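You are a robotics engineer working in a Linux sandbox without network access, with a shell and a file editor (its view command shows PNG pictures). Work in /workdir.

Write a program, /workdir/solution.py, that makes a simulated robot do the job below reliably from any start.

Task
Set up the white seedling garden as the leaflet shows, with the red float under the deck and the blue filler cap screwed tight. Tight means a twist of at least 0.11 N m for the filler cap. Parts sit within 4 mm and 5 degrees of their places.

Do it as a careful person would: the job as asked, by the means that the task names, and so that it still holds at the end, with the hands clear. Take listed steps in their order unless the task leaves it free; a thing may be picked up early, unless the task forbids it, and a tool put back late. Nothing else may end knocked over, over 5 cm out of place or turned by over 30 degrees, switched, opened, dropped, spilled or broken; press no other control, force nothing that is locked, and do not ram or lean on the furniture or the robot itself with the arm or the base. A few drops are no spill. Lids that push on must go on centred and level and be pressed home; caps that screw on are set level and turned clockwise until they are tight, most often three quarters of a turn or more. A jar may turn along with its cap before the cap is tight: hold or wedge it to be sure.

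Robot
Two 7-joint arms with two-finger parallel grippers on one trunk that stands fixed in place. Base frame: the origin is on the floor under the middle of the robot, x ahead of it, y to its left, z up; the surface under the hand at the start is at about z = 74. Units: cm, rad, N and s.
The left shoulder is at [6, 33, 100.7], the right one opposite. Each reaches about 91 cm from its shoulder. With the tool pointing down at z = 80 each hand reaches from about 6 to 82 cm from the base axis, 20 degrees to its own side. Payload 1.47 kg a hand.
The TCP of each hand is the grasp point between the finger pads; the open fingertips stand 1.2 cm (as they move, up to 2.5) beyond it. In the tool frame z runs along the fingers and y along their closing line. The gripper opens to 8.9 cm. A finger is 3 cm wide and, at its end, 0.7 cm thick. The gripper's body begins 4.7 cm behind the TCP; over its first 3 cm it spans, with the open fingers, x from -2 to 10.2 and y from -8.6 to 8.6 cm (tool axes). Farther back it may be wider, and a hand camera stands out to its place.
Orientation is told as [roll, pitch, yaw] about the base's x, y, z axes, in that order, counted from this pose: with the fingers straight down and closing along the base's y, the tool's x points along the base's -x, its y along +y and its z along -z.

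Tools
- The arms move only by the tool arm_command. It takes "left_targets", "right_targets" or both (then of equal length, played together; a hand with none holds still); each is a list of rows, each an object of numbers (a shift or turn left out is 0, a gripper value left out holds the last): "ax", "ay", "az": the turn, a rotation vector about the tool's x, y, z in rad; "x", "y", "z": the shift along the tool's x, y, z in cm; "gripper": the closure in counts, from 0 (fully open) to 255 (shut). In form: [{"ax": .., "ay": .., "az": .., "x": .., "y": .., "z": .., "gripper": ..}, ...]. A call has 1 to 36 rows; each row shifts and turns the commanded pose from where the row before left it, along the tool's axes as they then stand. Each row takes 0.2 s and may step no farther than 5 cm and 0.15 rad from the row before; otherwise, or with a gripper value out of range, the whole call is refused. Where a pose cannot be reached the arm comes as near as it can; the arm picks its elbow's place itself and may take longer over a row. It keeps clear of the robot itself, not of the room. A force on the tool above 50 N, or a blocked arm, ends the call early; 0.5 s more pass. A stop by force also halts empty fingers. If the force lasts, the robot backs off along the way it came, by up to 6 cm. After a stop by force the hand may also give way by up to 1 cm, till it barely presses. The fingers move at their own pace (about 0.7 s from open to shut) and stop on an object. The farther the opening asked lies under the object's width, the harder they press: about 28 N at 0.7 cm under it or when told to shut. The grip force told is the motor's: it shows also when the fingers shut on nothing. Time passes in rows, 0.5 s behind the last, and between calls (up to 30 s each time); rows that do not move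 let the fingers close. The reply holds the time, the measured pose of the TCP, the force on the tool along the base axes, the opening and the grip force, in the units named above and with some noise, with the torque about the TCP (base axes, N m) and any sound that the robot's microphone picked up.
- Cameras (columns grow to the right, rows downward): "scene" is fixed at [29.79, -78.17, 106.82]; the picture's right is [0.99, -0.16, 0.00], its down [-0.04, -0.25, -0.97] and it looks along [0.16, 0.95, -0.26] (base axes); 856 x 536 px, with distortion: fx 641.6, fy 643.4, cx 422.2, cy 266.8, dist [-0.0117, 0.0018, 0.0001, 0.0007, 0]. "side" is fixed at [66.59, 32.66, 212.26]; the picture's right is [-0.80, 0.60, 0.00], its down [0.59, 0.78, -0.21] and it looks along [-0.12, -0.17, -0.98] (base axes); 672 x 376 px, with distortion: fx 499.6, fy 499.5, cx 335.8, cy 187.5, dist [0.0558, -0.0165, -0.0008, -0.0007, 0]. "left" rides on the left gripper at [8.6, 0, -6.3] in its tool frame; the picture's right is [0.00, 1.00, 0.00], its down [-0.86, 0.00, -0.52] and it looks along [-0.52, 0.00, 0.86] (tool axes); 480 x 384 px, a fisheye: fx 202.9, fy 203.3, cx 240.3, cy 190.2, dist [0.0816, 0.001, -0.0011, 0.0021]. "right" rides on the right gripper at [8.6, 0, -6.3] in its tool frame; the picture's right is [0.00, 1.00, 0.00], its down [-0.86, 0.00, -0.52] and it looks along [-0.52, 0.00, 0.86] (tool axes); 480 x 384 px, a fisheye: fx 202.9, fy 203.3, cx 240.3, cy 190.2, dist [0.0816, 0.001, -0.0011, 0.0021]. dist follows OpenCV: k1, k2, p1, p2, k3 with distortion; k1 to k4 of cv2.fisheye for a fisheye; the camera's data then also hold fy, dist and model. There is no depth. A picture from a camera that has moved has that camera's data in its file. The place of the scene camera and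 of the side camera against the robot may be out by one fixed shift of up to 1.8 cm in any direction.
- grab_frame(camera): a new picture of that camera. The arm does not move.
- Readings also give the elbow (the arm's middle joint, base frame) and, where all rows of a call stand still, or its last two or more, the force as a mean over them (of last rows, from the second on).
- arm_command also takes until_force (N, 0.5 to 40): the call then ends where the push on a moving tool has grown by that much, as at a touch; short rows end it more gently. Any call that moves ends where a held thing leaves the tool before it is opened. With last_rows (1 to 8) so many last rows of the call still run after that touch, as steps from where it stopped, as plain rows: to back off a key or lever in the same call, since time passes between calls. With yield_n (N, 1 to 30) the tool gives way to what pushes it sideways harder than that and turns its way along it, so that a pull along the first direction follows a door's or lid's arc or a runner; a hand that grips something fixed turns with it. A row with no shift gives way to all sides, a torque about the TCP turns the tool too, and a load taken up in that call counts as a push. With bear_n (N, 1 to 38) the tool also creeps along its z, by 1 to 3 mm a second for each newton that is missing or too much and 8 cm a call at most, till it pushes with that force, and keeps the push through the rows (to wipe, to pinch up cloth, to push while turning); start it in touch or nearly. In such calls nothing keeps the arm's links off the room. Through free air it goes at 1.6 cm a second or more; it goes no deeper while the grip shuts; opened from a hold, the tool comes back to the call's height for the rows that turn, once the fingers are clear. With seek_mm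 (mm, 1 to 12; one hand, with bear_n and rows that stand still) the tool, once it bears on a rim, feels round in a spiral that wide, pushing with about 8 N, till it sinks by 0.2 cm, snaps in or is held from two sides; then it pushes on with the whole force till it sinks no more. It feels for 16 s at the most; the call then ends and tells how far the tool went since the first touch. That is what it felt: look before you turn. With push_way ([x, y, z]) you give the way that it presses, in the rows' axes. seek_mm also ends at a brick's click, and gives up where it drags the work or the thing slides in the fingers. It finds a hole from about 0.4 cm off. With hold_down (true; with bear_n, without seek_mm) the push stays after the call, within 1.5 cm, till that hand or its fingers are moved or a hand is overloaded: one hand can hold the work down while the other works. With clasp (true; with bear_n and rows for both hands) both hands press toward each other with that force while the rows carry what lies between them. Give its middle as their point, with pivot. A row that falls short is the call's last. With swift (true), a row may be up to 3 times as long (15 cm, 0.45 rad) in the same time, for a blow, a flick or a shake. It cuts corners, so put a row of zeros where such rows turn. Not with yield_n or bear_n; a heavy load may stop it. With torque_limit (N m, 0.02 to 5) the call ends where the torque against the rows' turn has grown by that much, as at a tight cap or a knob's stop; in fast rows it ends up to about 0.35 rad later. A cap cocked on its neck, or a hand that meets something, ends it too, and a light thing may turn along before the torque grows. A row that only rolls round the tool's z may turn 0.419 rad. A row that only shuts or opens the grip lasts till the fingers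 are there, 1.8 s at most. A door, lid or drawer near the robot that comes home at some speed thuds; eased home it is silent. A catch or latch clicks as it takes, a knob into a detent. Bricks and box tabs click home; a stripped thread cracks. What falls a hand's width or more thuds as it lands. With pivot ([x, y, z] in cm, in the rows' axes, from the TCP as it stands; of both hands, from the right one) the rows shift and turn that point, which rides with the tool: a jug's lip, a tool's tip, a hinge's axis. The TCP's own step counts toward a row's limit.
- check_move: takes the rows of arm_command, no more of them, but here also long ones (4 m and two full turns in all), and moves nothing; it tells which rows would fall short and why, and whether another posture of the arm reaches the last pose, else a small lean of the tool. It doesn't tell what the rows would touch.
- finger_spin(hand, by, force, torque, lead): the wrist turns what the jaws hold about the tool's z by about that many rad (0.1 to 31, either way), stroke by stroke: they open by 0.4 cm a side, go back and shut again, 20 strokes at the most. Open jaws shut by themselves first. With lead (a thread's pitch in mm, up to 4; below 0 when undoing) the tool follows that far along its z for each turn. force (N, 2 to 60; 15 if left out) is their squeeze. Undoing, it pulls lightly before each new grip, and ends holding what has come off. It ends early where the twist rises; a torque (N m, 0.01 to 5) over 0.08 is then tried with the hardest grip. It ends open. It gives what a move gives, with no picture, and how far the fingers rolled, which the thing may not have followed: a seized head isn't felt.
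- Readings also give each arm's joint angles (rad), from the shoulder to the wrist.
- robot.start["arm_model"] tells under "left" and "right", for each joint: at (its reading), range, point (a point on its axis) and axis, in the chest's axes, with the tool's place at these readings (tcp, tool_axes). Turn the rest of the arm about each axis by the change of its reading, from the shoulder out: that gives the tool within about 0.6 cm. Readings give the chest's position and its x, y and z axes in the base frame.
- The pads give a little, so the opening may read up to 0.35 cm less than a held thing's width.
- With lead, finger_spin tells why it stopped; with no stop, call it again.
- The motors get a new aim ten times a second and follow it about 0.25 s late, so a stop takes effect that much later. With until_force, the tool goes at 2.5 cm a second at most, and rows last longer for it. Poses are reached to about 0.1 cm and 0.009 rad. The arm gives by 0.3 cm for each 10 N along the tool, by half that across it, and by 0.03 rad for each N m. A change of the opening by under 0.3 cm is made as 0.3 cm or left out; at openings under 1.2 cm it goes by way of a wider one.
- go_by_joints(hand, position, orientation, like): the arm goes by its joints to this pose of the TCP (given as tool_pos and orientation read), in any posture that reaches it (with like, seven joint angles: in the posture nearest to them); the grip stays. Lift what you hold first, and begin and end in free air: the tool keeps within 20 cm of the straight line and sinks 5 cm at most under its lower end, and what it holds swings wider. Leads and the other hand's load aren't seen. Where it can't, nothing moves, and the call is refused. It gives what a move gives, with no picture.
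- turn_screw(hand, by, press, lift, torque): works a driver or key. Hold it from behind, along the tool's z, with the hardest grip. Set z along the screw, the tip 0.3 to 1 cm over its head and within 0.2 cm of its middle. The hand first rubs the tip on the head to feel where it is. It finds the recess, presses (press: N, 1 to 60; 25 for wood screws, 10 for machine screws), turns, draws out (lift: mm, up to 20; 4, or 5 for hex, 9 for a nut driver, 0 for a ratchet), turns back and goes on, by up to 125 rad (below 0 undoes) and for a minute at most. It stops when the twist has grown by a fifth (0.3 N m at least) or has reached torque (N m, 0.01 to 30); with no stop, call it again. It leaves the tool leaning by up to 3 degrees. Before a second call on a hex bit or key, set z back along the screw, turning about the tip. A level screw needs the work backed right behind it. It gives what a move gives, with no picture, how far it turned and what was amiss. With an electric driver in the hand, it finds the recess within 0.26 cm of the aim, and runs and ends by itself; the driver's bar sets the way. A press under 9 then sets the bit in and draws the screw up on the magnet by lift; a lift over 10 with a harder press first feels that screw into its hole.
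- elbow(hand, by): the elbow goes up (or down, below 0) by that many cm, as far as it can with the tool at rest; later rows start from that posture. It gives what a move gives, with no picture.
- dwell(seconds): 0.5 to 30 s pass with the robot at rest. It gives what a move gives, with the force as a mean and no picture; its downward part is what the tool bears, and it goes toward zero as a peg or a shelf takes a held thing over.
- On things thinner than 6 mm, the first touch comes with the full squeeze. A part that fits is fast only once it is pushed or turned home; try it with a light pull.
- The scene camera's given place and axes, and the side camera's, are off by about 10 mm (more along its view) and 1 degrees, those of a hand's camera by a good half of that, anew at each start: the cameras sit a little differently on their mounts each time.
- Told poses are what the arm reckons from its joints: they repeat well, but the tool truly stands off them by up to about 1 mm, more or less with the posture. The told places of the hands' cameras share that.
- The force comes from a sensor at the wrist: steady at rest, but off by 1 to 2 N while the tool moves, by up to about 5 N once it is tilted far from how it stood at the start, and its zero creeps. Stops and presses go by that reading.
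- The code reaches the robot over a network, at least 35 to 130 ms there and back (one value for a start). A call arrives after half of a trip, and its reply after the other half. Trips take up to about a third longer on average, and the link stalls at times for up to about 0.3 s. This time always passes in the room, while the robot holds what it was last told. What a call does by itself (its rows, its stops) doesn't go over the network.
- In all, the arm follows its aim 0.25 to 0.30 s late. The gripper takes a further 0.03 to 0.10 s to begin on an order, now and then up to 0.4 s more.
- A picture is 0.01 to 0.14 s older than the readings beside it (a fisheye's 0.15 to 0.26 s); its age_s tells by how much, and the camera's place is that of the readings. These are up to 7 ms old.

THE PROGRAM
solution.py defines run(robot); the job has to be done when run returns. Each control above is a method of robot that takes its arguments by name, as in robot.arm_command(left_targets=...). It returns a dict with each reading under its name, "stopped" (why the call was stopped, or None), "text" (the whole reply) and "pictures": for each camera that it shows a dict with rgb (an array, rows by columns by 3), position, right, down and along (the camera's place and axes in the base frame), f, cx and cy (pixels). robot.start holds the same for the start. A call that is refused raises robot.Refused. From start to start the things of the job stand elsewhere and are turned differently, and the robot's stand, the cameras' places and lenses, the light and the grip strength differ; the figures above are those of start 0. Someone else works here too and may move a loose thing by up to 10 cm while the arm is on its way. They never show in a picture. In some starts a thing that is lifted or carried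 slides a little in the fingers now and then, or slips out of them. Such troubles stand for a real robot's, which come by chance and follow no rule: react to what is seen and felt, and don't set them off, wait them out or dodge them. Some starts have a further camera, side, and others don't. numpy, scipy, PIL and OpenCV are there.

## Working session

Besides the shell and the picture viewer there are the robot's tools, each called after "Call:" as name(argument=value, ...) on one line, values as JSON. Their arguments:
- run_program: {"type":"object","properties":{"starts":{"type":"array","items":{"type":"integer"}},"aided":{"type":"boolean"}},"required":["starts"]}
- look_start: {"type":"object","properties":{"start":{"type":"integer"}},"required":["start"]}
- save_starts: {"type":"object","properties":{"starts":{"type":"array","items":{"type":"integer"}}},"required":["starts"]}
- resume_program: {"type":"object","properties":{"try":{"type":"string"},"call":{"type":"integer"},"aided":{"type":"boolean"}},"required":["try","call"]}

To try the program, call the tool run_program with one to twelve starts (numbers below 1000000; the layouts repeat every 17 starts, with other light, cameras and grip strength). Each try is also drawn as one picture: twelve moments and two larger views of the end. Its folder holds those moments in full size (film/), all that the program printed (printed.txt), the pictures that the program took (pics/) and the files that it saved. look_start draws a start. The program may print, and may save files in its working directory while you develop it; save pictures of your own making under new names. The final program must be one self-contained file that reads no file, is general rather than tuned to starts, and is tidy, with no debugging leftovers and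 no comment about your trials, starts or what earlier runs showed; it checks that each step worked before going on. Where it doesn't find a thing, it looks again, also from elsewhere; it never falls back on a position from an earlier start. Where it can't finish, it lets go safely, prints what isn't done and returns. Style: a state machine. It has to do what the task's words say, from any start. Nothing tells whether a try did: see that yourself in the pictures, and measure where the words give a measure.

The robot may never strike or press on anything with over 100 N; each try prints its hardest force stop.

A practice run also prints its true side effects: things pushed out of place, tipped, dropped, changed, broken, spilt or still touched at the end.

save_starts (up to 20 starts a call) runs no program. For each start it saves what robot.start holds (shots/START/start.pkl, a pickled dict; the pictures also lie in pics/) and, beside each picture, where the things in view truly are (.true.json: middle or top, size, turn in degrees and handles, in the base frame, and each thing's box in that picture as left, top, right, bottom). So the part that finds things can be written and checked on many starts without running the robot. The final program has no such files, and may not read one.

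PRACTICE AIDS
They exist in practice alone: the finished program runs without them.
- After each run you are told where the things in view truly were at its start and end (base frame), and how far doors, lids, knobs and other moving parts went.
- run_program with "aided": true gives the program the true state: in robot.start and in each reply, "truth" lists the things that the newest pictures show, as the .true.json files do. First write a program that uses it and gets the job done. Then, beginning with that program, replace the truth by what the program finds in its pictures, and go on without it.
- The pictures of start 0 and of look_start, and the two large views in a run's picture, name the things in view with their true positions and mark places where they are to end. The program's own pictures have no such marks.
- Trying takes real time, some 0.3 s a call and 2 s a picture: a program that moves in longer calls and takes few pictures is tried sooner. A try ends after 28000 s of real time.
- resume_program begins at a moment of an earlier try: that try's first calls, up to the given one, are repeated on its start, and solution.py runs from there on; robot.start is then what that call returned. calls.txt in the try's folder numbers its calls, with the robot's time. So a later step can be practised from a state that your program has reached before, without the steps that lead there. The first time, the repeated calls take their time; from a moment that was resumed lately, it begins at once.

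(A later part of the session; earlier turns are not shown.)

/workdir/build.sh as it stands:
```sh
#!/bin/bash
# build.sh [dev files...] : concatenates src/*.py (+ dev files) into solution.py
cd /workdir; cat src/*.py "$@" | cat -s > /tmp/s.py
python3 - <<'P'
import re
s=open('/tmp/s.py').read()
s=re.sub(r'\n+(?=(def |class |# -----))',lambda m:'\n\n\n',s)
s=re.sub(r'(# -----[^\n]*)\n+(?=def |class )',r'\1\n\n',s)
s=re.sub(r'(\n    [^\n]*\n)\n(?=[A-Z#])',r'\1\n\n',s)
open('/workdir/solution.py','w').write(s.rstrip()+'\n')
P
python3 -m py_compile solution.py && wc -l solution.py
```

```bash
cd /workdir && cat src/i_plan.py
```

```text
# ---------------------------------------------------------------- the leaflet's steps

# A part goes to its seat on the part of an earlier step, its base. It comes in from lead above
# the seat. It is pressed home with push, after feeling round by seek if it lands on a rim. Where
# the fingers don't fit it is let go at drop above the seat, and from up to fall if it has slid.
# It is in once its height is right to within play. A long part hides its base from the camera.
Step = namedtuple("Step", "name kind base seat lead push seek drop fall play long",
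                  defaults=(0, 0, 0, 0, 0.4, False))
PLACES = ("at the float's end", "in the middle", "at the cap's end")


def in_holes(kind, z, lead, **options):
    return [Step(f"{kind.name} {place}", kind, "deck", pose((x, HOLE_Y, z)), lead, **options)
            for place, x in zip(PLACES, HOLE_XS)]


STAGES = [
    [Step("float", FLOAT, "tank", pose((STEM_X, HOLE_Y, FLOOR)), 1.7, drop=0.1, fall=1.5, play=0.8)],
    [Step("deck", DECK, "tank", pose((0, 0, LEDGE)), 2.7, push=6, long=True)],
    [Step("filler cap", CAP, "deck", pose((NECK_X, HOLE_Y, 0.65)), 1.6, push=7, seek=4, drop=0.7)],
    in_holes(CUP, PLATE - 3.75, 3.75, drop=0.8, fall=3.0, play=1.5),
    in_holes(PLUG, PLATE - 3.35, 4.6, drop=0.7, fall=6.0, play=1.9),
    in_holes(DOME, PLATE + 0.4, 3.0, push=7, seek=4),
    [Step(kind.name, kind, "deck", upright(x, RAIL_Y, 0.7, np.pi / 2), 1.2, push=5)
     for kind, x in zip(MARKERS, HOLE_XS)],
    [Step(f"post {place}", POST, "tank", pose((x, 0, 3.0)), 3.5, push=8, seek=4, play=1.7)
     for place, x in zip(PLACES[::2], (-SOCKET_X, SOCKET_X))],
    [Step("lamp bar", BAR, "tank", pose((0, 0, 18.3)), 1.7, push=8, seek=4, long=True)]]


def aside(kind, seat):
    """A step of no stage, that puts a part down so that it can be gripped anew."""
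    return Step(kind.name, kind, None, seat, 0, drop=0.1, fall=5.0)


def places_aside(room, part):
    """Steps that stand or lay the part on a free spot of the table, the steadier way first."""
    kind, steps = part.kind, []
    for lean in (0, LYING)[:len(kind.leans)] if 0 in kind.leans else (LYING, 0):
        model = Thing(kind, resting(kind, lean, TABLE))
        rest = pose(model.middle * (-1, -1, 0)) @ model.frame
        for x, y, _ in room.free_spots(part, norm((model.outline - model.middle)[:, :2]).max()):
            steps += [aside(kind, pose((x, y, 0)) @ spin @ rest) for spin in spins(4 if lean else 1)]
    return steps


# ---------------------------------------------------------------- choosing a grip

# A tool that is tilted about its closing line reaches farther, and can stand a lying part up.
# Above zero the camera is on top.
TILTS = (0.0, 0.15, -0.15, 0.3, -0.3, 0.38, -0.38, 0.45, -0.45, 0.52, 0.6, 0.69, 0.78, 0.9)
RIGHTING_TILTS = (0.0, 0.3, -0.3, 0.6, -0.6, 0.8, 1.0, 1.15)
# To press on a part: the tool's tilt, and how far from their middle the shut fingers touch it.
PRESSES = [(0, 1.1), (0, -1.1)] + [(tilt, 1.3 * np.sign(tilt)) for tilt in TILTS]
PICK_RISE, RELEASE_ROOM, SLIDES = 9.0, 0.8, (5.0, 10.0, 16.0)
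LEANING, TOPPLED = 0.12, 0.6

# hold is the tool's pose in the part's frame. With a slide, the part is only drawn so far. Once
# a plan is under way, the hand may come closer to things by leeway than it was planned to.
Plan = namedtuple("Plan", "part step hand grip hold slide leeway", defaults=(None, 0))
# A straight way down to a part, or a seat, at frame; joints is the posture at its top.
Way = namedtuple("Way", "cost frame joints")


def hold_of(grip, tilt):
    """The tool's pose with the fingers' lowest corner at the grip's point."""
    level = unit(np.cross(grip.closing, UP))
    heading = np.c_[level, grip.closing, np.cross(level, grip.closing)]
    rotation = heading @ turn((0, tilt, 0)) @ TOOL_DOWN
    tip = grip.point + heading @ (-0.85 * np.sin(tilt), 0, 1.5 * abs(np.sin(tilt)))
    return pose(tip - fingertip(grip.width) * rotation[:, 2], rotation)


def holds_for(part):
    """The costs, grips and holds with which a part can be taken as it stands, leans or lies."""
    lean = lean_of(part.frame)
    holds = [(3 * abs(tilt) + grip.cost, grip, hold_of(grip, tilt))
             for tilt in TILTS for grip in part.kind.grips if lean < TOPPLED]
    for grip in part.kind.pinches if lean > LEANING else []:
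        waist, closing = carry(part.frame, grip.point), part.frame[:3, :3] @ grip.closing
        deep = np.clip(waist[2] - part.floor - 0.25, -0.1, 1.2)
        for depth, sign, tilt in product({deep, min(deep, 0.3)}, (1, -1), RIGHTING_TILTS):
            if abs(closing[2]) < 0.55:
                point = part.middle if tilt and part.lies_flat else waist
                pinch = grip._replace(point=point - depth * UP, closing=sign * closing)
                hold = inverse(part.frame) @ hold_of(pinch, tilt)
                slant = 1.5 * np.arccos(np.clip(-hold[2, 2], -1, 1)) ** 2 + 2 * max(0, -hold[2, 0])
                holds.append((grip.cost + 2 * (deep - depth + 1) + abs(tilt) + slant, grip, hold))
    return sorted(holds, key=lambda option: option[0])


def descent(rise):
    return np.outer((1, 0.6, 0.3, 0), rise * UP)


def best_way(plan, frames, path, openings, obstacles):
    """The best of the frames, all alike, at which the hand can follow a path with its hold.

    On the neck, the cap needs a little room to turn anticlockwise and much to turn clockwise.
    """
    strokes = [[pose(offset) @ frame @ plan.hold for offset in path] for frame in frames]
    spheres = np.vstack([PALM_BEADS] + [finger_beads(opening) for opening in openings])
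    costs, joints = plan.hand.postures(strokes, obstacles, spheres - (0, 0, 0, plan.leeway))
    if plan.part.kind is CAP and frames[0][2, 3] > TABLE + LEDGE:
        wrist = joints[:, 6]
        free = np.cumprod([np.isfinite(np.roll(costs, k)) & (abs(np.roll(wrist, k) - wrist) < np.pi)
                           for k in range(-1, 9)], axis=0)
        costs += np.where(free[3], 0.4 * np.sum(free == 0, axis=0), np.inf)
    best = np.argmin(costs)
    return Way(costs[best], frames[best], joints[best])


def likenesses(kind, frame):
    """The frames at which a thing looks the same to a hand that comes from above."""
    return [frame @ spin for spin in spins(kind.places if abs(frame[2, 2]) > np.cos(TOPPLED) else 1)]


def way_to_part(plan, obstacles):
    path = descent(PICK_RISE)
    if plan.slide is not None:
        path = np.vstack([path, plan.slide / 2, plan.slide + path[::-2]])
    frames = likenesses(plan.part.kind, plan.part.frame)
    return best_way(plan, frames, path, (plan.grip.opening, plan.grip.width), obstacles)


def way_to_seat(plan, obstacles):
    step, seat = plan.step, plan.hand.room.seat_of(plan.step)
    rise = max(step.lead + 3, step.drop + 2, TABLE + RIM + 3 - seat[2, 3]) - step.drop
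    frames = likenesses(step.kind, raised(seat, step.drop))
    return best_way(plan, frames, descent(rise), [plan.grip.width + RELEASE_ROOM], obstacles)


def plan_for(room, part, step):
    """The hand and hold that serve best both to take the part and to seat it, or None."""
    if step.base and 0 in part.kind.leans and lean_of(part.frame) > TOPPLED:
        return None
    best, least = None, np.inf
    obstacles = {hand: room.obstacles(hand, [part], later=True) for hand in room.hands}
    for (cost, grip, hold), hand in product(holds_for(part), room.hands):
        plan = Plan(part, step, hand, grip, hold)
        cost += max(0, -hand.arm.sign * part.frame[1, 3]) / 20
        for way in (way_to_part, way_to_seat):
            cost += way(plan, obstacles[hand]).cost if cost + 0.5 < least else np.inf
        if cost < least:
            best, least = plan, cost
    return best


def plan_from(frame, room, part, steps):
    """Whether the part could be taken to one of the steps' seats if it were at the frame."""
    start, part.frame = part.frame, frame
    found = any(plan_for(room, part, step) for step in steps)
    part.frame = start
    return found


def plan_to_slide(room, part, helps):
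    """A plan to slide a part over the table, under the shut fingers, to a frame that helps."""
    start, outline = part.frame, part.outline[::5]
    others = Bodies(room.scenery([part]) + [block(2 * room.top[0, 0] + 4, 400, 0, 300)])
    obstacles = {hand: room.obstacles(hand, [part], later=True) for hand in room.hands}
    top = np.r_[part.middle[:2], outline[:, 2].max()]
    headings = [upright(0, 0, 0, yaw_of(start)) @ spin for spin in spins(4)]
    for length, bearing in product(SLIDES, np.pi + np.array([0, -0.5, 0.5, -1, 1, -1.6, 1.6])):
        slide, best, least = length * turn(bearing * UP)[:, 0], None, np.inf
        gaps = others.distance(outline + np.linspace(0, slide, int(4 * length))[:, None]).min(axis=1)
        if gaps.min() < min(gaps[0], 0.5) - 0.2 or not helps(pose(slide) @ start):
            continue
        for hand, (tilt, corner), heading in product(room.hands, PRESSES, headings):
            grip = Grip(top - corner * heading[:3, 0], heading[:3, 1], 0, 0)
            plan = Plan(part, None, hand, grip, inverse(start) @ hold_of(grip, tilt), slide)
            cost = 3 * abs(tilt) + abs(corner)
            cost += way_to_part(plan, obstacles[hand]).cost if cost < least else np.inf
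            if cost < least:
                best, least = plan, cost
        if best:
            return best
    return None


def plan_to_draw(room, part, steps):
    """A plan to slide a flat or fallen part to where it can be taken, or None."""
    if (part.kind in (CAP, BAR) or lean_of(part.frame) > TOPPLED) and part.floor < TABLE + 0.3:
        return plan_to_slide(room, part, lambda frame: plan_from(frame, room, part, steps))
    return None


def plan_to_clear(room, part):
    """A plan to slide the lamp bar away from a part that lies close by it, or None."""
    def is_clear(frame):
        return Bodies(placed(frame, BAR.solids)).distance(part.outline).min() > 5

    for bar in room.things:
        if bar.kind is BAR and bar is not part and not bar.base and not is_clear(bar.frame):
            return plan_to_slide(room, bar, is_clear)
    return None


def plans_to_unblock(room, part, step):
    """Plans to stand a post elsewhere, if it is the posts that keep the arms from a part."""
    things = room.things
    posts = [thing for thing in things if thing.kind is POST and thing not in (part, *room.placed.values())]
    room.things = [thing for thing in things if thing not in posts]
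    helps = posts and (plan_for(room, part, step) or plan_to_draw(room, part, [step]))
    room.things = things
    for post in sorted(posts, key=lambda post: norm(post.middle - part.middle)) if helps else []:
        for point in room.free_spots(post, 3):
            yield plan_for(room, post, aside(POST, pose(point)))


def plans_for(room, options):
    """Plans, or None in their stead, for pairs of a step and a part; the most direct come first."""
    yield from (plan_for(room, part, step) for step, part in options)
    yield from (plan_to_draw(room, part, [step]) for step, part in options)
    for step, part in options:
        asides = places_aside(room, part)
        for plan in filter(None, (plan_for(room, part, target) for target in asides)):
            righted = [other for other in asides if lean_of(other.seat) < lean_of(plan.step.seat) - 1]
            if plan_from(plan.step.seat, room, part, [step] + righted * (0 in part.kind.leans)):
                yield plan
        yield plan_to_draw(room, part, asides)
        yield plan_to_clear(room, part)
        yield from plans_to_unblock(room, part, step)
```

```bash
cd /workdir && cat src/j_job.py
```

```text
# ---------------------------------------------------------------- the state machine

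TOUCH, TIGHT, LEEWAY = 4.0, 0.2, 0.25
MOST_SETBACKS, MOST_STROKES = 10, 40
# The cap would lift the deck, unless it is first turned back so far past where it was set on.
UNHOOK = 0.25
# Where to aim in turn, against the seat, when a part lands on a rim.
FEEL = ((0, 0), (0.15, 0), (-0.15, 0), (0, 0.15), (0, -0.15), (0.3, 0), (-0.3, 0))
# Shifts along the tool's x and z, and turns about its y, by which a part may have slid.
SMALL_SLIDES = list(product((-1.2, 0, 1.2), (-1.2, 0, 1.2), (0,)))
LONG_SLIDES = [(x, 0, 0) for x in (-9, -7, -5, -3, 3, 5, 7, 9)]
ALL_SLIDES = list(product((-1.6, 0, 1.6), (-4.5, -3, -1.5, 0, 1.5), (-0.8, -0.4, 0, 0.4, 0.8)))


class Job:
    """Each state is a method that returns the next state; a Setback leads to recover."""

    def __init__(self, robot):
        self.room = Room(robot)
        self.mirages, self.setbacks, self.record, self.patience = [], 0, 0, 0
        self.step = self.part = self.plan = self.origin = self.held = self.heading = None
        self.targets, self.views, self.misses, self.strokes, self.usual_share = [], [], 0, 0, 1.0

    def run(self, state):
        while state:
            try:
                state = state()
            except (Setback, self.room.robot.Refused) as trouble:
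                print(f"Setback: {trouble}")
                self.setbacks += 1
                state = self.recover if self.setbacks < MOST_SETBACKS else self.finish

    @property
    def hand(self):
        return self.plan.hand

    @property
    def destination(self):
        return self.room.seat_of(self.step)

    @property
    def blind(self):
        """Whether the held part hides its base from the hand's camera, or that looks too flat."""
        return self.step.long or self.plan.hold[2, :3] @ CAMERA_SIGHT > -0.4

    def open_steps(self):
        """The steps that are still to do, stage by stage."""
        stages = ([step for step in stage if step.name not in self.room.placed] for stage in STAGES)
        return [stage for stage in stages if stage]

    def lookouts(self):
        """Points over the table, on each hand's side, that show all of it between them."""
        return [np.array([x, y, TABLE]) for x in (58, 72, 46) for y in (-22, 24)]

    # Finding the parts

    def survey(self):
        """Find all things on the table, and how the hands' cameras sit."""
        room = self.room
        room.things, room.unknown, views = [], UNSURVEYED, list(room.first_views)
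        for hand, point in zip((room.right, room.left), self.lookouts()[2 * (self.setbacks % 3):]):
            views += hand.look_round(point, 44, (0, hand.arm.sign * np.pi / 2, np.pi))
            hand.rest()
        deck, tank = Thing(DECK), Thing(TANK)
        for deck.frame, _ in spot(deck, views, [], STANDING, room.top)[:1]:
            frames = [deck.frame @ spin for spin in spins(2)]
            deck.frame = fit_from(frames, deck, views[2:3], [], with_mount(1.0)).frame
        room.things.append(deck)
        room.calibrate(room.right, deck, views, 1.0)
        room.calibrate(room.left, deck, views, 0.1)
        room.find_table([view for view in views if view.hand is room.left])
        if room.add(lambda: Thing(BAR), views) + room.add(lambda: tank, views) + room.add(loaded_rack, views):
            raise Setback("the tank, the lamp bar or the rack isn't to be seen")
        room.orient(tank, views)
        behind = (tank.frame[0, 3] + 5, room.top[0, 1] - 10), room.top[1]
        room.add(leaflet, views, 2, behind, yaws=np.arange(-1.8, -1.3, 0.05))
        room.unknown = []
        for hand in room.hands:
            close = hand.look_round(deck.frame[:3, 3], 22, np.arange(4) * np.pi / 2)
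            hand.rest()
            room.calibrate(hand, deck, close, 0.1, 0.3)
            views += close
        for kind, count in ((FLOAT, 1), (CAP, 1), (CUP, 3), (PLUG, 3), (DOME, 3)):
            room.missing.update((part, []) for part in room.add(lambda: Thing(kind), views, count))
        room.map_strangers(views)
        room.tank = room.placed["tank"] = tank
        self.setbacks = 0
        return self.choose

    def search(self):
        """Look for what is missing: first round where it was last known, then all over."""
        room, views, tried = self.room, [], {}
        last = [np.r_[thing.middle[:2], TABLE] for thing, haunts in room.missing.items() if haunts]
        for point, distance in chain(product(last[:1], [34]), product(self.lookouts(), [44])):
            views = views[-3:] + room.look(point, distance)
            if views:
                room.take_stock(views)
                for thing in list(room.missing):
                    room.refind(thing, views, tried.setdefault(thing, list(self.mirages)))
            if not room.missing:
                return self.examine if self.plan and self.hand.riders else self.choose
        print(f"The {next(iter(room.missing)).name} is nowhere to be seen.")
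        return self.finish

    # Taking a part to its seat

    def choose(self):
        """Take up the next open step, with the part last handled or the one with farthest to go."""
        room = self.room
        if room.missing:
            return self.search
        if not self.open_steps():
            return self.finish
        options = [(step, part) for step in self.open_steps()[0] for part in room.things
                   if part.kind is step.kind and part not in room.placed.values()]
        for step, part in options:
            if step.kind is not CAP and is_at(part, room.seat_of(step)):
                part.mount(room.placed[step.base], step.seat)
                room.placed[step.name] = part
                return self.choose
        options.sort(key=lambda option: -norm((room.seat_of(option[0]) - option[1].frame)[:3, 3]))
        strays = [option for option in options if option[1] is self.part]
        others = [option for option in options if option[1] is not self.part]
        for plan in filter(None, chain(plans_for(room, strays), plans_for(room, others))):
            self.plan, self.part, self.step = plan._replace(leeway=LEEWAY), plan.part, plan.step
            return self.approach
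        _, part = (strays + others)[0]
        print(f"No hand has a way to take the {part.name} from where it seems to be.")
        self.mirages.append(part.middle)
        room.miss(part)
        return self.reconsider()

    def approach(self):
        """Bring the open hand over the part, and see whether it is still there."""
        room, hand, part = self.room, self.hand, self.part
        hand.other.rest()
        if self.plan.slide is None and self.step.base and self.blind:
            seat = self.destination
            views = hand.look_round(seat[:3, 3], 20, yaw_of(seat) + np.array([0, np.pi]))
            room.refit(room.tank, views or room.look(seat[:3, 3], 26), 0.5)
        way = way_to_part(self.plan, room.obstacles(hand, [part]))
        if np.isinf(way.cost):
            return self.reconsider()
        part.frame = way.frame
        hand.set_opening(self.plan.grip.opening)
        hand.travel(way.joints)
        self.views = [hand.picture()]
        room.refit(part, self.views, 0.5)
        return self.grasp if self.plan.slide is None else self.draw

    def grasp(self):
        """Reach in with another look on the way, close the fingers and lift the part."""
        room, hand, part = self.room, self.hand, self.part
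        grip, hold = self.plan.grip, self.plan.hold
        hand.shift(raised(part.frame @ hold, 7.5))
        for height in (3.5, 0):
            if hand.shift(raised(part.frame @ hold, height), until_force=TOUCH):
                raise Setback(f"the hand met something on its way to the {part.name}")
            self.views.append(hand.picture())
            room.refit(part, self.views, 0.1)
        hand.shift(part.frame @ hold)
        if part.lies_flat:
            hand.shift(raised(hand.frame, -0.5), step=0.1, until_force=2)
            hand.shift(raised(hand.frame, 0.1))
        hand.set_opening(0)
        if abs(hand.opening - grip.width + 0.15) > 0.45:
            raise Setback(f"the fingers didn't close on the {part.name}")
        self.origin, self.misses, self.usual_share, self.patience = part.frame, 0, 1.0, self.setbacks + 2
        self.targets = [self.step, *places_aside(room, part), aside(part.kind, part.frame)]
        part.mount(hand)
        part.local = pose((0, -carry(part.local, grip.point)[1], 0)) @ part.local
        if part.kind is CAP and self.step.base and is_at(part, raised(self.destination, 0.35)):
            return self.tighten
        if hand.shift(raised(hand.frame, PICK_RISE), step=2.5) or not hand.grips:
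            raise Setback(f"the {part.name} didn't come along")
        return self.carry

    def carry(self):
        """Bring the part over the first of its targets that it can reach as it is held."""
        room, hand = self.room, self.hand
        self.held = self.part.local
        for target in self.targets:
            for drop in np.arange(target.drop, max(target.drop, target.fall) + 0.1, 0.7):
                self.step = target._replace(drop=drop)
                plan = self.plan._replace(step=self.step, hold=inverse(self.held))
                way = way_to_seat(plan, room.obstacles(hand))
                if np.isfinite(way.cost):
                    self.heading = pose(rotation=self.destination[:3, :3].T @ way.frame[:3, :3])
                    with suppress(Unreachable):
                        hand.travel(way.joints)
                        return self.aim if target.base else self.put_down
        raise Setback(f"there is no way to put the {self.part.name} anywhere")

    def goal(self, height):
        """The tool's pose that holds the part so high over its seat."""
        seat = self.destination @ pose((*FEEL[self.misses % len(FEEL)], 0)) @ self.heading
        return raised(seat, height) @ inverse(self.part.local)

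    def height(self):
        """How far the held part is above where the fingers should bring it."""
        return (self.part.frame - self.destination)[2, 3] - self.step.drop

    def fit_load(self, views, others, slides):
        """The matches of the held part where it is thought to be, and where it may have slid."""
        hand, part = self.hand, self.part
        held, slides = (HELD_LONG, slides + LONG_SLIDES) if part.kind in (DECK, BAR) else (HELD, slides)
        kept = fit(part, views, others, held, hand.frame)
        if min(kept.share, kept.crosswise) > 0.75:
            return kept, kept
        frames = [hand.frame @ nudge((x, 0, z, 0, swing, 0)) @ part.local for x, z, swing in slides]
        return kept, fit_from(frames, part, views, others, np.maximum(SLID, held), hand.frame)

    def aim(self):
        """Measure the seat, and the part in the fingers, and line them up."""
        room, hand, part, step = self.room, self.hand, self.part, self.step
        views = []
        for doubt in (0.5, 0.1):
            views.append(hand.picture())
            part.local = self.held
            if not hand.grips:
                raise Setback(f"the {part.name} isn't in the hand")
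            kept, slid = self.fit_load([view.carried() for view in views], [], SMALL_SLIDES)
            least = min(self.usual_share - 0.15, max(0.45, slid.share - 0.22))
            if kept.share < least or not is_at(part, kept.frame, 1.3):
                self.usual_share = kept.share
                raise Setback(f"the {part.name} seems to have slid in the fingers")
            if kept.share > (0.55 if step.long else 0.7):
                part.frame = kept.frame
            if not self.blind:
                room.refit(room.tank, views, doubt)
            if hand.shift(self.goal(max(step.lead, step.drop) + 0.7), until_force=TOUCH):
                raise Setback(f"the {part.name} met something over its seat")
        return self.seat

    def seat(self):
        """Lower the part into its seat; if it stays on a rim, aim anew, a little to one side."""
        hand, step = self.hand, self.step
        hand.shift(self.goal(step.drop - 0.4 * bool(step.push)), step=0.2, until_force=TOUCH)
        if step.push:
            seek = {"seek_mm": step.seek} if step.seek and self.height() > step.play else {}
            hand.press(step.push, **seek)
            hand.ease()
        if not hand.grips:
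            raise Setback(f"the {step.name} slipped out")
        if abs(self.height()) < step.play:
            self.strokes = 0
            return self.tighten if step.kind is CAP else self.release
        if step.kind is CAP:
            hand.swing(self.part.middle, UNHOOK, 0.09)
        hand.shift(raised(hand.frame, step.lead + 2.5 - step.drop - self.height()), step=0.5)
        self.misses += 1
        if self.misses == len(FEEL):
            raise Setback(f"the {step.name} doesn't go in")
        return self.examine if self.misses == (1 if step.seek else 3) else self.aim

    def tighten(self):
        """Turn the cap clockwise, stroke by stroke, bearing down so that the tank stays put."""
        room, hand, cap = self.room, self.hand, self.part
        grip, hold = self.plan.grip, self.plan.hold
        centre = self.destination[:3, 3] + 0.15 * UP
        obstacles = room.obstacles(hand, room.tank.group())
        for self.strokes in range(self.strokes + 1, self.strokes + MOST_STROKES):
            slack, first = hand.twist(centre), hand.frame
            angle = hand.swing_room(centre, -1, hand.beads(), obstacles) + 0.3
            if angle < 0 and hand.swing(centre, angle, 0.09, torque_limit=0.15, **hand.bearing(6)):
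                for _ in range(7):
                    hand.swing(centre, -0.06, 0.03, **hand.bearing(6))
                    if hand.twist(centre) - slack > TIGHT:
                        hand.ease()
                        if self.strokes > 1:
                            return self.release
                        hand.swing(centre, yaw_of(first @ inverse(hand.frame)) % (2 * np.pi) + UNHOOK, 0.09)
                        raise Setback("the cap is cocked on its neck")
            hand.ease()
            hand.set_opening(grip.width + RELEASE_ROOM)
            hand.shift(upright(*centre, yaw_of(cap.frame)) @ hold)
            hand.swing(centre, hand.swing_room(centre, 1, hand.beads(), obstacles), 0.14)
            hand.shift(upright(*centre, yaw_of(cap.frame)) @ hold)
            hand.set_opening(0)
            cap.local = inverse(hold)
            if not hand.grips:
                break
        self.let_go()
        raise Setback("the cap doesn't get tight")

    def let_go(self):
        hand = self.hand
        hand.set_opening(self.plan.grip.width + RELEASE_ROOM)
        self.part.mount(None)
        hand.shift(raised(hand.frame, 7), step=2)

    def release(self):
        self.let_go()
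        self.part.mount(self.room.placed[self.step.base], self.step.seat)
        return self.check

    def check(self):
        """See that the part has its seat; at a stage's end, that all in sight still have theirs.

        The domes get their last check before the lamp bar shades them.
        """
        room, part, kind = self.room, self.part, self.step.kind
        views, stage_done = [self.hand.picture()], len(self.open_steps()[0]) == 1
        room.placed[self.step.name] = part
        room.refit(room.tank, views, 0.4)
        if stage_done or not room.is_seated(part, views):
            tall = kind in (POST, BAR)
            views += room.look(room.tank.middle + 4 * UP, 30 if tall else 24,
                               (-0.6, 0.6), 0.55 if kind is FLOAT else 0.8,
                               wrap(yaw_of(room.tank.frame) + np.pi / 2, np.pi))
            room.refit(room.tank, views, 0.1)
            kinds = [FLOAT, *MARKERS, POST, DOME if kind is POST else BAR] if tall else [kind]
            for name, other in list(room.placed.items()):
                if other.kind in kinds and not room.is_seated(other, views):
                    room.miss(room.placed.pop(name))
        if room.missing:
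            raise Setback(f"the {next(iter(room.missing)).name} isn't in its seat")
        if len(room.placed) > self.record:
            self.record, self.setbacks, self.mirages = len(room.placed), 0, []
        return self.choose

    # Mending what went wrong

    def examine(self):
        """Have the other hand's camera tell how the part sits in the fingers."""
        room, hand, part = self.room, self.hand, self.part
        own = hand.picture()
        views = room.look(part.middle, 24, (-1.2, -0.4, 0.4, 1.2), 1.0)
        hand.other.rest()
        others = room.scenery([part]) + hand.solids(hand.joints)
        kept, slid = self.fit_load([own] + views, others, ALL_SLIDES)
        if not hand.grips:
            raise Setback(f"the {part.name} isn't in the hand")
        if slid.share > max(1.1 * kept.share, FOUND):
            part.frame = slid.frame
            self.usual_share = fit(part, [own], [], HELD, hand.frame).share
        elif kept.share > FOUND:
            part.frame = kept.frame
        if views and self.blind:
            room.refit(room.tank, views, 0.3)
        return self.carry

    def draw(self):
        """Press on a part that the fingers can't get round, and slide it into the open."""
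        hand, part, plan = self.hand, self.part, self.plan
        hand.shift(raised(part.frame @ plan.hold, 2), until_force=TOUCH)
        if not hand.shift(raised(part.frame @ plan.hold, -2), step=0.2, until_force=TOUCH):
            raise Setback(f"the fingers didn't come down on the {part.name}")
        start = hand.frame
        hand.shift(pose(plan.slide) @ start, step=0.4, **hand.bearing(8))
        part.frame = pose((hand.frame - start)[:3, 3] * (1, 1, 0)) @ part.frame
        hand.shift(raised(hand.frame, PICK_RISE))
        self.room.refit(part, [hand.picture()], 0.8)
        return self.reconsider()

    def reconsider(self):
        """Choose anew after a move that brought no part to its seat."""
        self.setbacks += 1
        return self.choose if self.setbacks < MOST_SETBACKS else self.finish

    def put_down(self):
        """Set the part on the table, and see how it comes to rest."""
        hand = self.hand
        self.misses = 0
        hand.shift(self.goal(self.step.drop + 3))
        hand.shift(self.goal(self.step.drop - 1), step=0.3, until_force=TOUCH)
        hand.ease()
        self.let_go()
        self.room.miss(self.part)
        return self.reconsider()

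    def recover(self):
        """Get the hand clear. A held part is carried on, or put down; any other is looked for."""
        room, part = self.room, self.part
        if not room.tank:
            return self.survey
        if self.plan and self.hand.riders and self.hand.grips:
            self.hand.shift(raised(self.hand.frame, 3), until_force=8)
            if room.missing:
                return self.search
            if self.misses >= len(FEEL) or self.setbacks > self.patience:
                self.targets = [target for target in self.targets if not target.base] or self.targets
            return self.examine
        if self.plan and part not in room.placed.values():
            if self.hand.opening < self.plan.grip.width + 0.3:
                self.hand.set_opening(self.plan.grip.width + RELEASE_ROOM)
            if self.hand.frame[2, 3] < part.middle[2] + 8:
                self.hand.shift(raised(self.hand.frame, 8), until_force=8)
            if self.hand.riders:
                room.miss(part, self.origin, self.destination)
            elif part in room.things:
                room.miss(part)
        return self.choose

    def finish(self):
        """Leave the hands empty and clear, and tell what isn't done."""
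        troubles = (Setback, self.room.robot.Refused)
        for hand in self.room.hands:
            with suppress(*troubles):
                if hand.riders:
                    hand.shift(raised(hand.frame, TABLE - self.part.floor), step=0.5, until_force=TOUCH)
                    self.let_go()
        for hand in sorted(self.room.hands, key=lambda hand: -hand.frame[0, 3]):
            with suppress(*troubles):
                hand.rest()
        left = [step.name for stage in self.open_steps() for step in stage]
        print("Not done: " + ", ".join(left) if left else "The garden is set up.")


def run(robot):
    job = Job(robot)
    job.run(job.survey)
```

```bash
cd /workdir && ./build.sh dev/log.py && python3 names.py; cat dev/log.py; rm -rf src_051; cp -r src src_051
```

```text
2345 solution.py
TWICE {'fit'}
TWICE {'fit_from'}
TWICE {'run'}
shadows six in nudge
shadows error in solve
unused local score in spot
unused local s in persistent_id
unused local persistent_load in restore
unused globals ['os', 'run', 'set_room']
unused methods ['__getattr__', 'persistent_id'] unread attrs []
long lines [(2166, 111), (2170, 127), (2171, 129), (2176, 207), (2195, 182), (2208, 123), (2231, 116), (2241, 278), (2242, 112), (2246, 343), (2247, 165), (2254, 199), (2268, 145), (2279, 169), (2286, 179), (2301, 151), (2322, 263), (2323, 115), (2328, 130), (2337, 119)]
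import pickle, os, traceback, time, io, base64, zlib
np.set_printoptions(precision=2, suppress=True, linewidth=200)
LOG, SNAPS, DEV = [], {}, {'job': None, 'stop': None}
_trace = open('trace.txt', 'w')
def note(*a): print(*a, file=_trace, flush=True)
def six(f): return np.r_[f[:3, 3], np.degrees(turn_of(f))]
KINDS = {k.name: k for k in [TANK, DECK, FLOAT, CAP, CUP, PLUG, DOME, POST, BAR, RACK, STAND, SHEET] + MARKERS}
def room_state(room):
    ix = lambda b: None if b is None else b.side if isinstance(b, Hand) else room.things.index(b) if b in room.things else None
    return dict(things=[(t.name, ix(t.base), t.local if ix(t.base) is not None else t.frame) for t in room.things], top=room.top,
                hands=[(h.correction, h.doubt, h.wood, h.home) for h in room.hands])
def set_room(room, s):
    room.things = [Thing(KINDS[n]) for n, _, _ in s['things']]; room.top = s['top']; room.unknown = []; room.missing = {}; room.placed = {}; room.tank = next((t for t in room.things if t.kind is TANK), None)
    for h, (h.correction, h.doubt, h.wood, h.home) in zip(room.hands, s['hands']): h.riders = []
    for t, (_, b, local) in zip(room.things, s['things']):
        t.mount(None if b is None else getattr(room, b) if isinstance(b, str) else room.things[b], local)
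def plain(r): return {k: v for k, v in r.items() if k not in ('pictures', 'text')}
class _P(pickle.Pickler):
    def persistent_id(s, o):
        if isinstance(o, type) and globals().get(o.__name__) is o: return 'class ' + o.__name__
        if isinstance(o, Kind): return 'kind ' + o.name
        if isinstance(o, Hand): return 'hand ' + o.side
        if isinstance(o, View): return 'none -'
def snapshot(job):
    room = job.room; f = io.BytesIO()
    _P(f).dump(({k: v for k, v in vars(job).items() if k not in ('room', 'views')}, {k: v for k, v in vars(room).items() if k not in ('robot', 'readings', 'left', 'right', 'hands')},
                [{k: v for k, v in vars(h).items() if k not in ('room', 'arm')} for h in room.hands]))
    return dict(blob=f.getvalue(), start=DEV['start'], readings=plain(room.readings))
def restore(robot, s):
    DEV['start'] = s['start']
    room = Room.__new__(Room); room.robot, room.readings = robot, s['start']
    room.left, room.right = room.hands = [Hand(room, side) for side in HANDS]
    room.readings = {**s['readings'], 'stopped': None}
    class U(pickle.Unpickler):
        def persistent_load(s, i):
            a, b = i.split(' ', 1)
            return globals()[b] if a == 'class' else KINDS[b] if a == 'kind' else getattr(room, b) if a == 'hand' else None
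    j, r, hs = U(io.BytesIO(s['blob'])).load()
    job = Job.__new__(Job); job.room, job.views = room, []; vars(job).update(j); vars(room).update(r)
    for h, d in zip(room.hands, hs): vars(h).update(d)
    if 'placed' in j: room.placed = j['placed']
    return job
class Counted:
    def __init__(s, robot): s.r, s.n, s.start, s.Refused = robot, 0, robot.start, robot.Refused
    def __getattr__(s, name):
        def f(**a):
            s.n += 1
            r = getattr(s.r, name)(**a)
            if name == 'grab_frame': DEV['truth'] = r.get('truth')
            return r
        return f
_view_init = View.__init__
def _logged(self, hand, picture):
    _view_init(self, hand, picture)
    self.number = len(LOG)
    LOG.append((hand.side, plain(hand.room.readings), dict(picture, truth=DEV.get('truth')), room_state(hand.room)))
    note(f'  pic {self.number}')
View.__init__ = _logged
_call = Room.call
def _told(self, control, **a):
    t = self.readings['time_s']; s = _call(self, control, **a); r = self.readings
    side = a.get('hand') or ('left' if 'left_targets' in a else 'right')
    if control == 'go_by_joints':
        note(f"  go {side} {np.array(a['position'])} q {np.array(r[side+'_joint angles'])} dq {np.abs(np.array(r[side+'_joint angles'])-a['like']).max():.2f} dp {norm(np.array(r[side+'_tool_pos'])-a['position']):.2f} w {r[side+'_gripper_width']} {r['time_s']-t:.1f}s {s or ''}")
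    elif control == 'dwell' and DEV.get('state') == 'tighten' and r[DEV['job'].hand.side + '_torque'][2] > 0.05:
        note('  dwell', r[DEV['job'].hand.side + '_wrist_force'], r[DEV['job'].hand.side + '_torque'])
    elif control != 'dwell':
        o = {k: v for k, v in a.items() if not k.endswith('targets') and k not in ('push_way', 'pivot')}
        note(f"  {control[:3]} {o or ''} {r[side+'_tool_pos']} m{(getattr(self, side).frame - getattr(self, side).aim)[:3, 3]} F {r[side+'_wrist_force']} T {r[side+'_torque']} w {r[side+'_gripper_width']} g {r[side+'_grip_force']} el {np.array(r[side+'_elbow'])[1]} {r['time_s']-t:.1f}s {(s or '')[:17] + (s or '')[28:90]}".replace(', ', ','))
    extra = [(k, v) for k, v in r.items() if k not in ('pictures', 'text', 'stopped', 'time_s', 'truth') and not k.startswith(('left', 'right', 'chest', 'stopped'))]
    if extra and extra != DEV.get('extra'): note('     !', extra)
    DEV['extra'] = extra
    if any('leant' in k for k, _ in extra): _print('LEANT', extra[0][0])
    if DEV.get('text'): note(r['text'])
    return s
Room.call = _told
TRUE = {'tank': ('tank', 3.5), 'deck': ('deck', 1.1), 'float': ('float', 4.1), 'net cup': ('cup', 2.5), 'plug': ('plug', 2.6), 'dome': ('dome', 2.3), 'post': ('post', 8.5), 'marker': ('marker', 2.3)}
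def error(thing, frame):
    k = TRUE.get(thing.name if 'marker' not in thing.name else 'marker'); T = DEV.get('truth')
    if not k or not T: return ''
    T = T['things'] if isinstance(T, dict) else T
    e = [carry(frame, (0, 0, k[1])) - t['centre'] for t in T if k[0] in t['name']]
    return f' e {min(e, key=norm).round(1)}' if e and min(map(norm, e)) < 4 else ''
_fit = fit
def fit(thing, views, others, spread, pivot=None, alone=False):
    m = _fit(thing, views, others, spread, pivot, alone)
    if DEV['job'] and DEV.get('state') not in ('survey', 'search') and not DEV.get('quiet') and not (np.ndim(spread) == 1 and spread[0] == 0.05):
        p = thing.frame if pivot is None else pivot
        d = inverse(p) @ m.frame @ inverse(thing.frame) @ p
        note(f"    fit {thing.name} {m.share:.2f} {m.hits:.0f} d {six(d)}{error(thing, m.frame)}")
    return m
_fit_from = fit_from
def fit_from(frames, thing, views, others, spread, pivot=None):
    DEV['quiet'] = True; m = _fit_from(frames, thing, views, others, spread, pivot); DEV['quiet'] = False
    p = thing.frame if pivot is None else pivot
    note(f"    best {thing.name} {m.share:.2f} {m.hits:.0f} d {six(inverse(p) @ m.frame @ inverse(thing.frame) @ p)} lean {lean_of(m.frame):.2f}{error(thing, m.frame)}")
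    return m
_find = Room.find
def find(self, thing, views, area, rest=STANDING, **o):
    r = _find(self, thing, views, area, rest, **o)
    if r: note(f"    find {thing.name} lean {lean_of(rest):.1f} z {rest[2, 3]:.0f}", *[f"{m.weight:.0f}{m.frame[:2, 3].round(1)}" for m in sorted(r, key=lambda m: -m.weight)[:3]])
    return r
Room.find = find
_seated = Room.is_seated
def is_seated(self, part, views):
    r = _seated(self, part, views)
    if not r: note('    DOUBT', part.name, len(views))
    return r
Room.is_seated = is_seated
_pin = Room.pin_down
def pin_down(self, thing, views):
    r = _pin(self, thing, views); note('    PIN', thing.name, r, thing.middle, f'lean {lean_of(thing.frame):.2f}', error(thing, thing.frame)); return r
Room.pin_down = pin_down
_print = print
def print(*a, **k):
    if not k: _print('SAY', *a, file=_trace, flush=True)
    _print(*a, **k) if k or not str(a[0]).startswith('Setback') and len(str(a[0])) < 60 else None
def dump():
    pickle.dump(LOG, open('log.pkl', 'wb')); pickle.dump(SNAPS, open('snaps.pkl', 'wb'))
def traced(name):
    inner = getattr(Job, name)
    def state(job):
        n = job.room.robot.n + DEV.get('offset', 0); DEV['state'] = name
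        SNAPS[n, name] = snapshot(job)
        if DEV['stop'] and DEV['stop'](job, name): return None
        o = f"[{n}] {name.upper()} t={job.room.readings['time_s']:.0f}"
        if name == 'approach': o += f" {(job.step or job.part).name} {job.part.frame[:2,3]} {job.hand.side} tilt {lean_of(job.plan.hold @ pose(rotation=TOOL_DOWN)):.2f}{'' if not job.step or job.step.base else ' ASIDE'}{'' if job.plan.slide is None else ' DRAW'}"
        if name in ('release', 'tighten'): o += f" off {six(inverse(job.room.seat_of(job.step)) @ job.part.frame)}"
        note(o)
        return inner(job)
    state.__name__ = name
    setattr(Job, name, state)
for _n in 'survey choose approach grasp carry aim seat tighten release check search recover examine put_down draw finish'.split():
    if hasattr(Job, _n): traced(_n)
RESUME = None
def run(robot):
    robot = Counted(robot); t0 = time.process_time()
    try:
        if RESUME:
            (DEV['offset'], name), s = pickle.loads(zlib.decompress(base64.b64decode(RESUME))); job = restore(robot, s)
        else:
            DEV['start'] = plain(robot.start); job = Job(robot); name = 'survey'
        DEV['job'] = job
        job.run(getattr(job, name))
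    except Exception:
        traceback.print_exc()
    note('cpu', time.process_time() - t0)
    dump()
```

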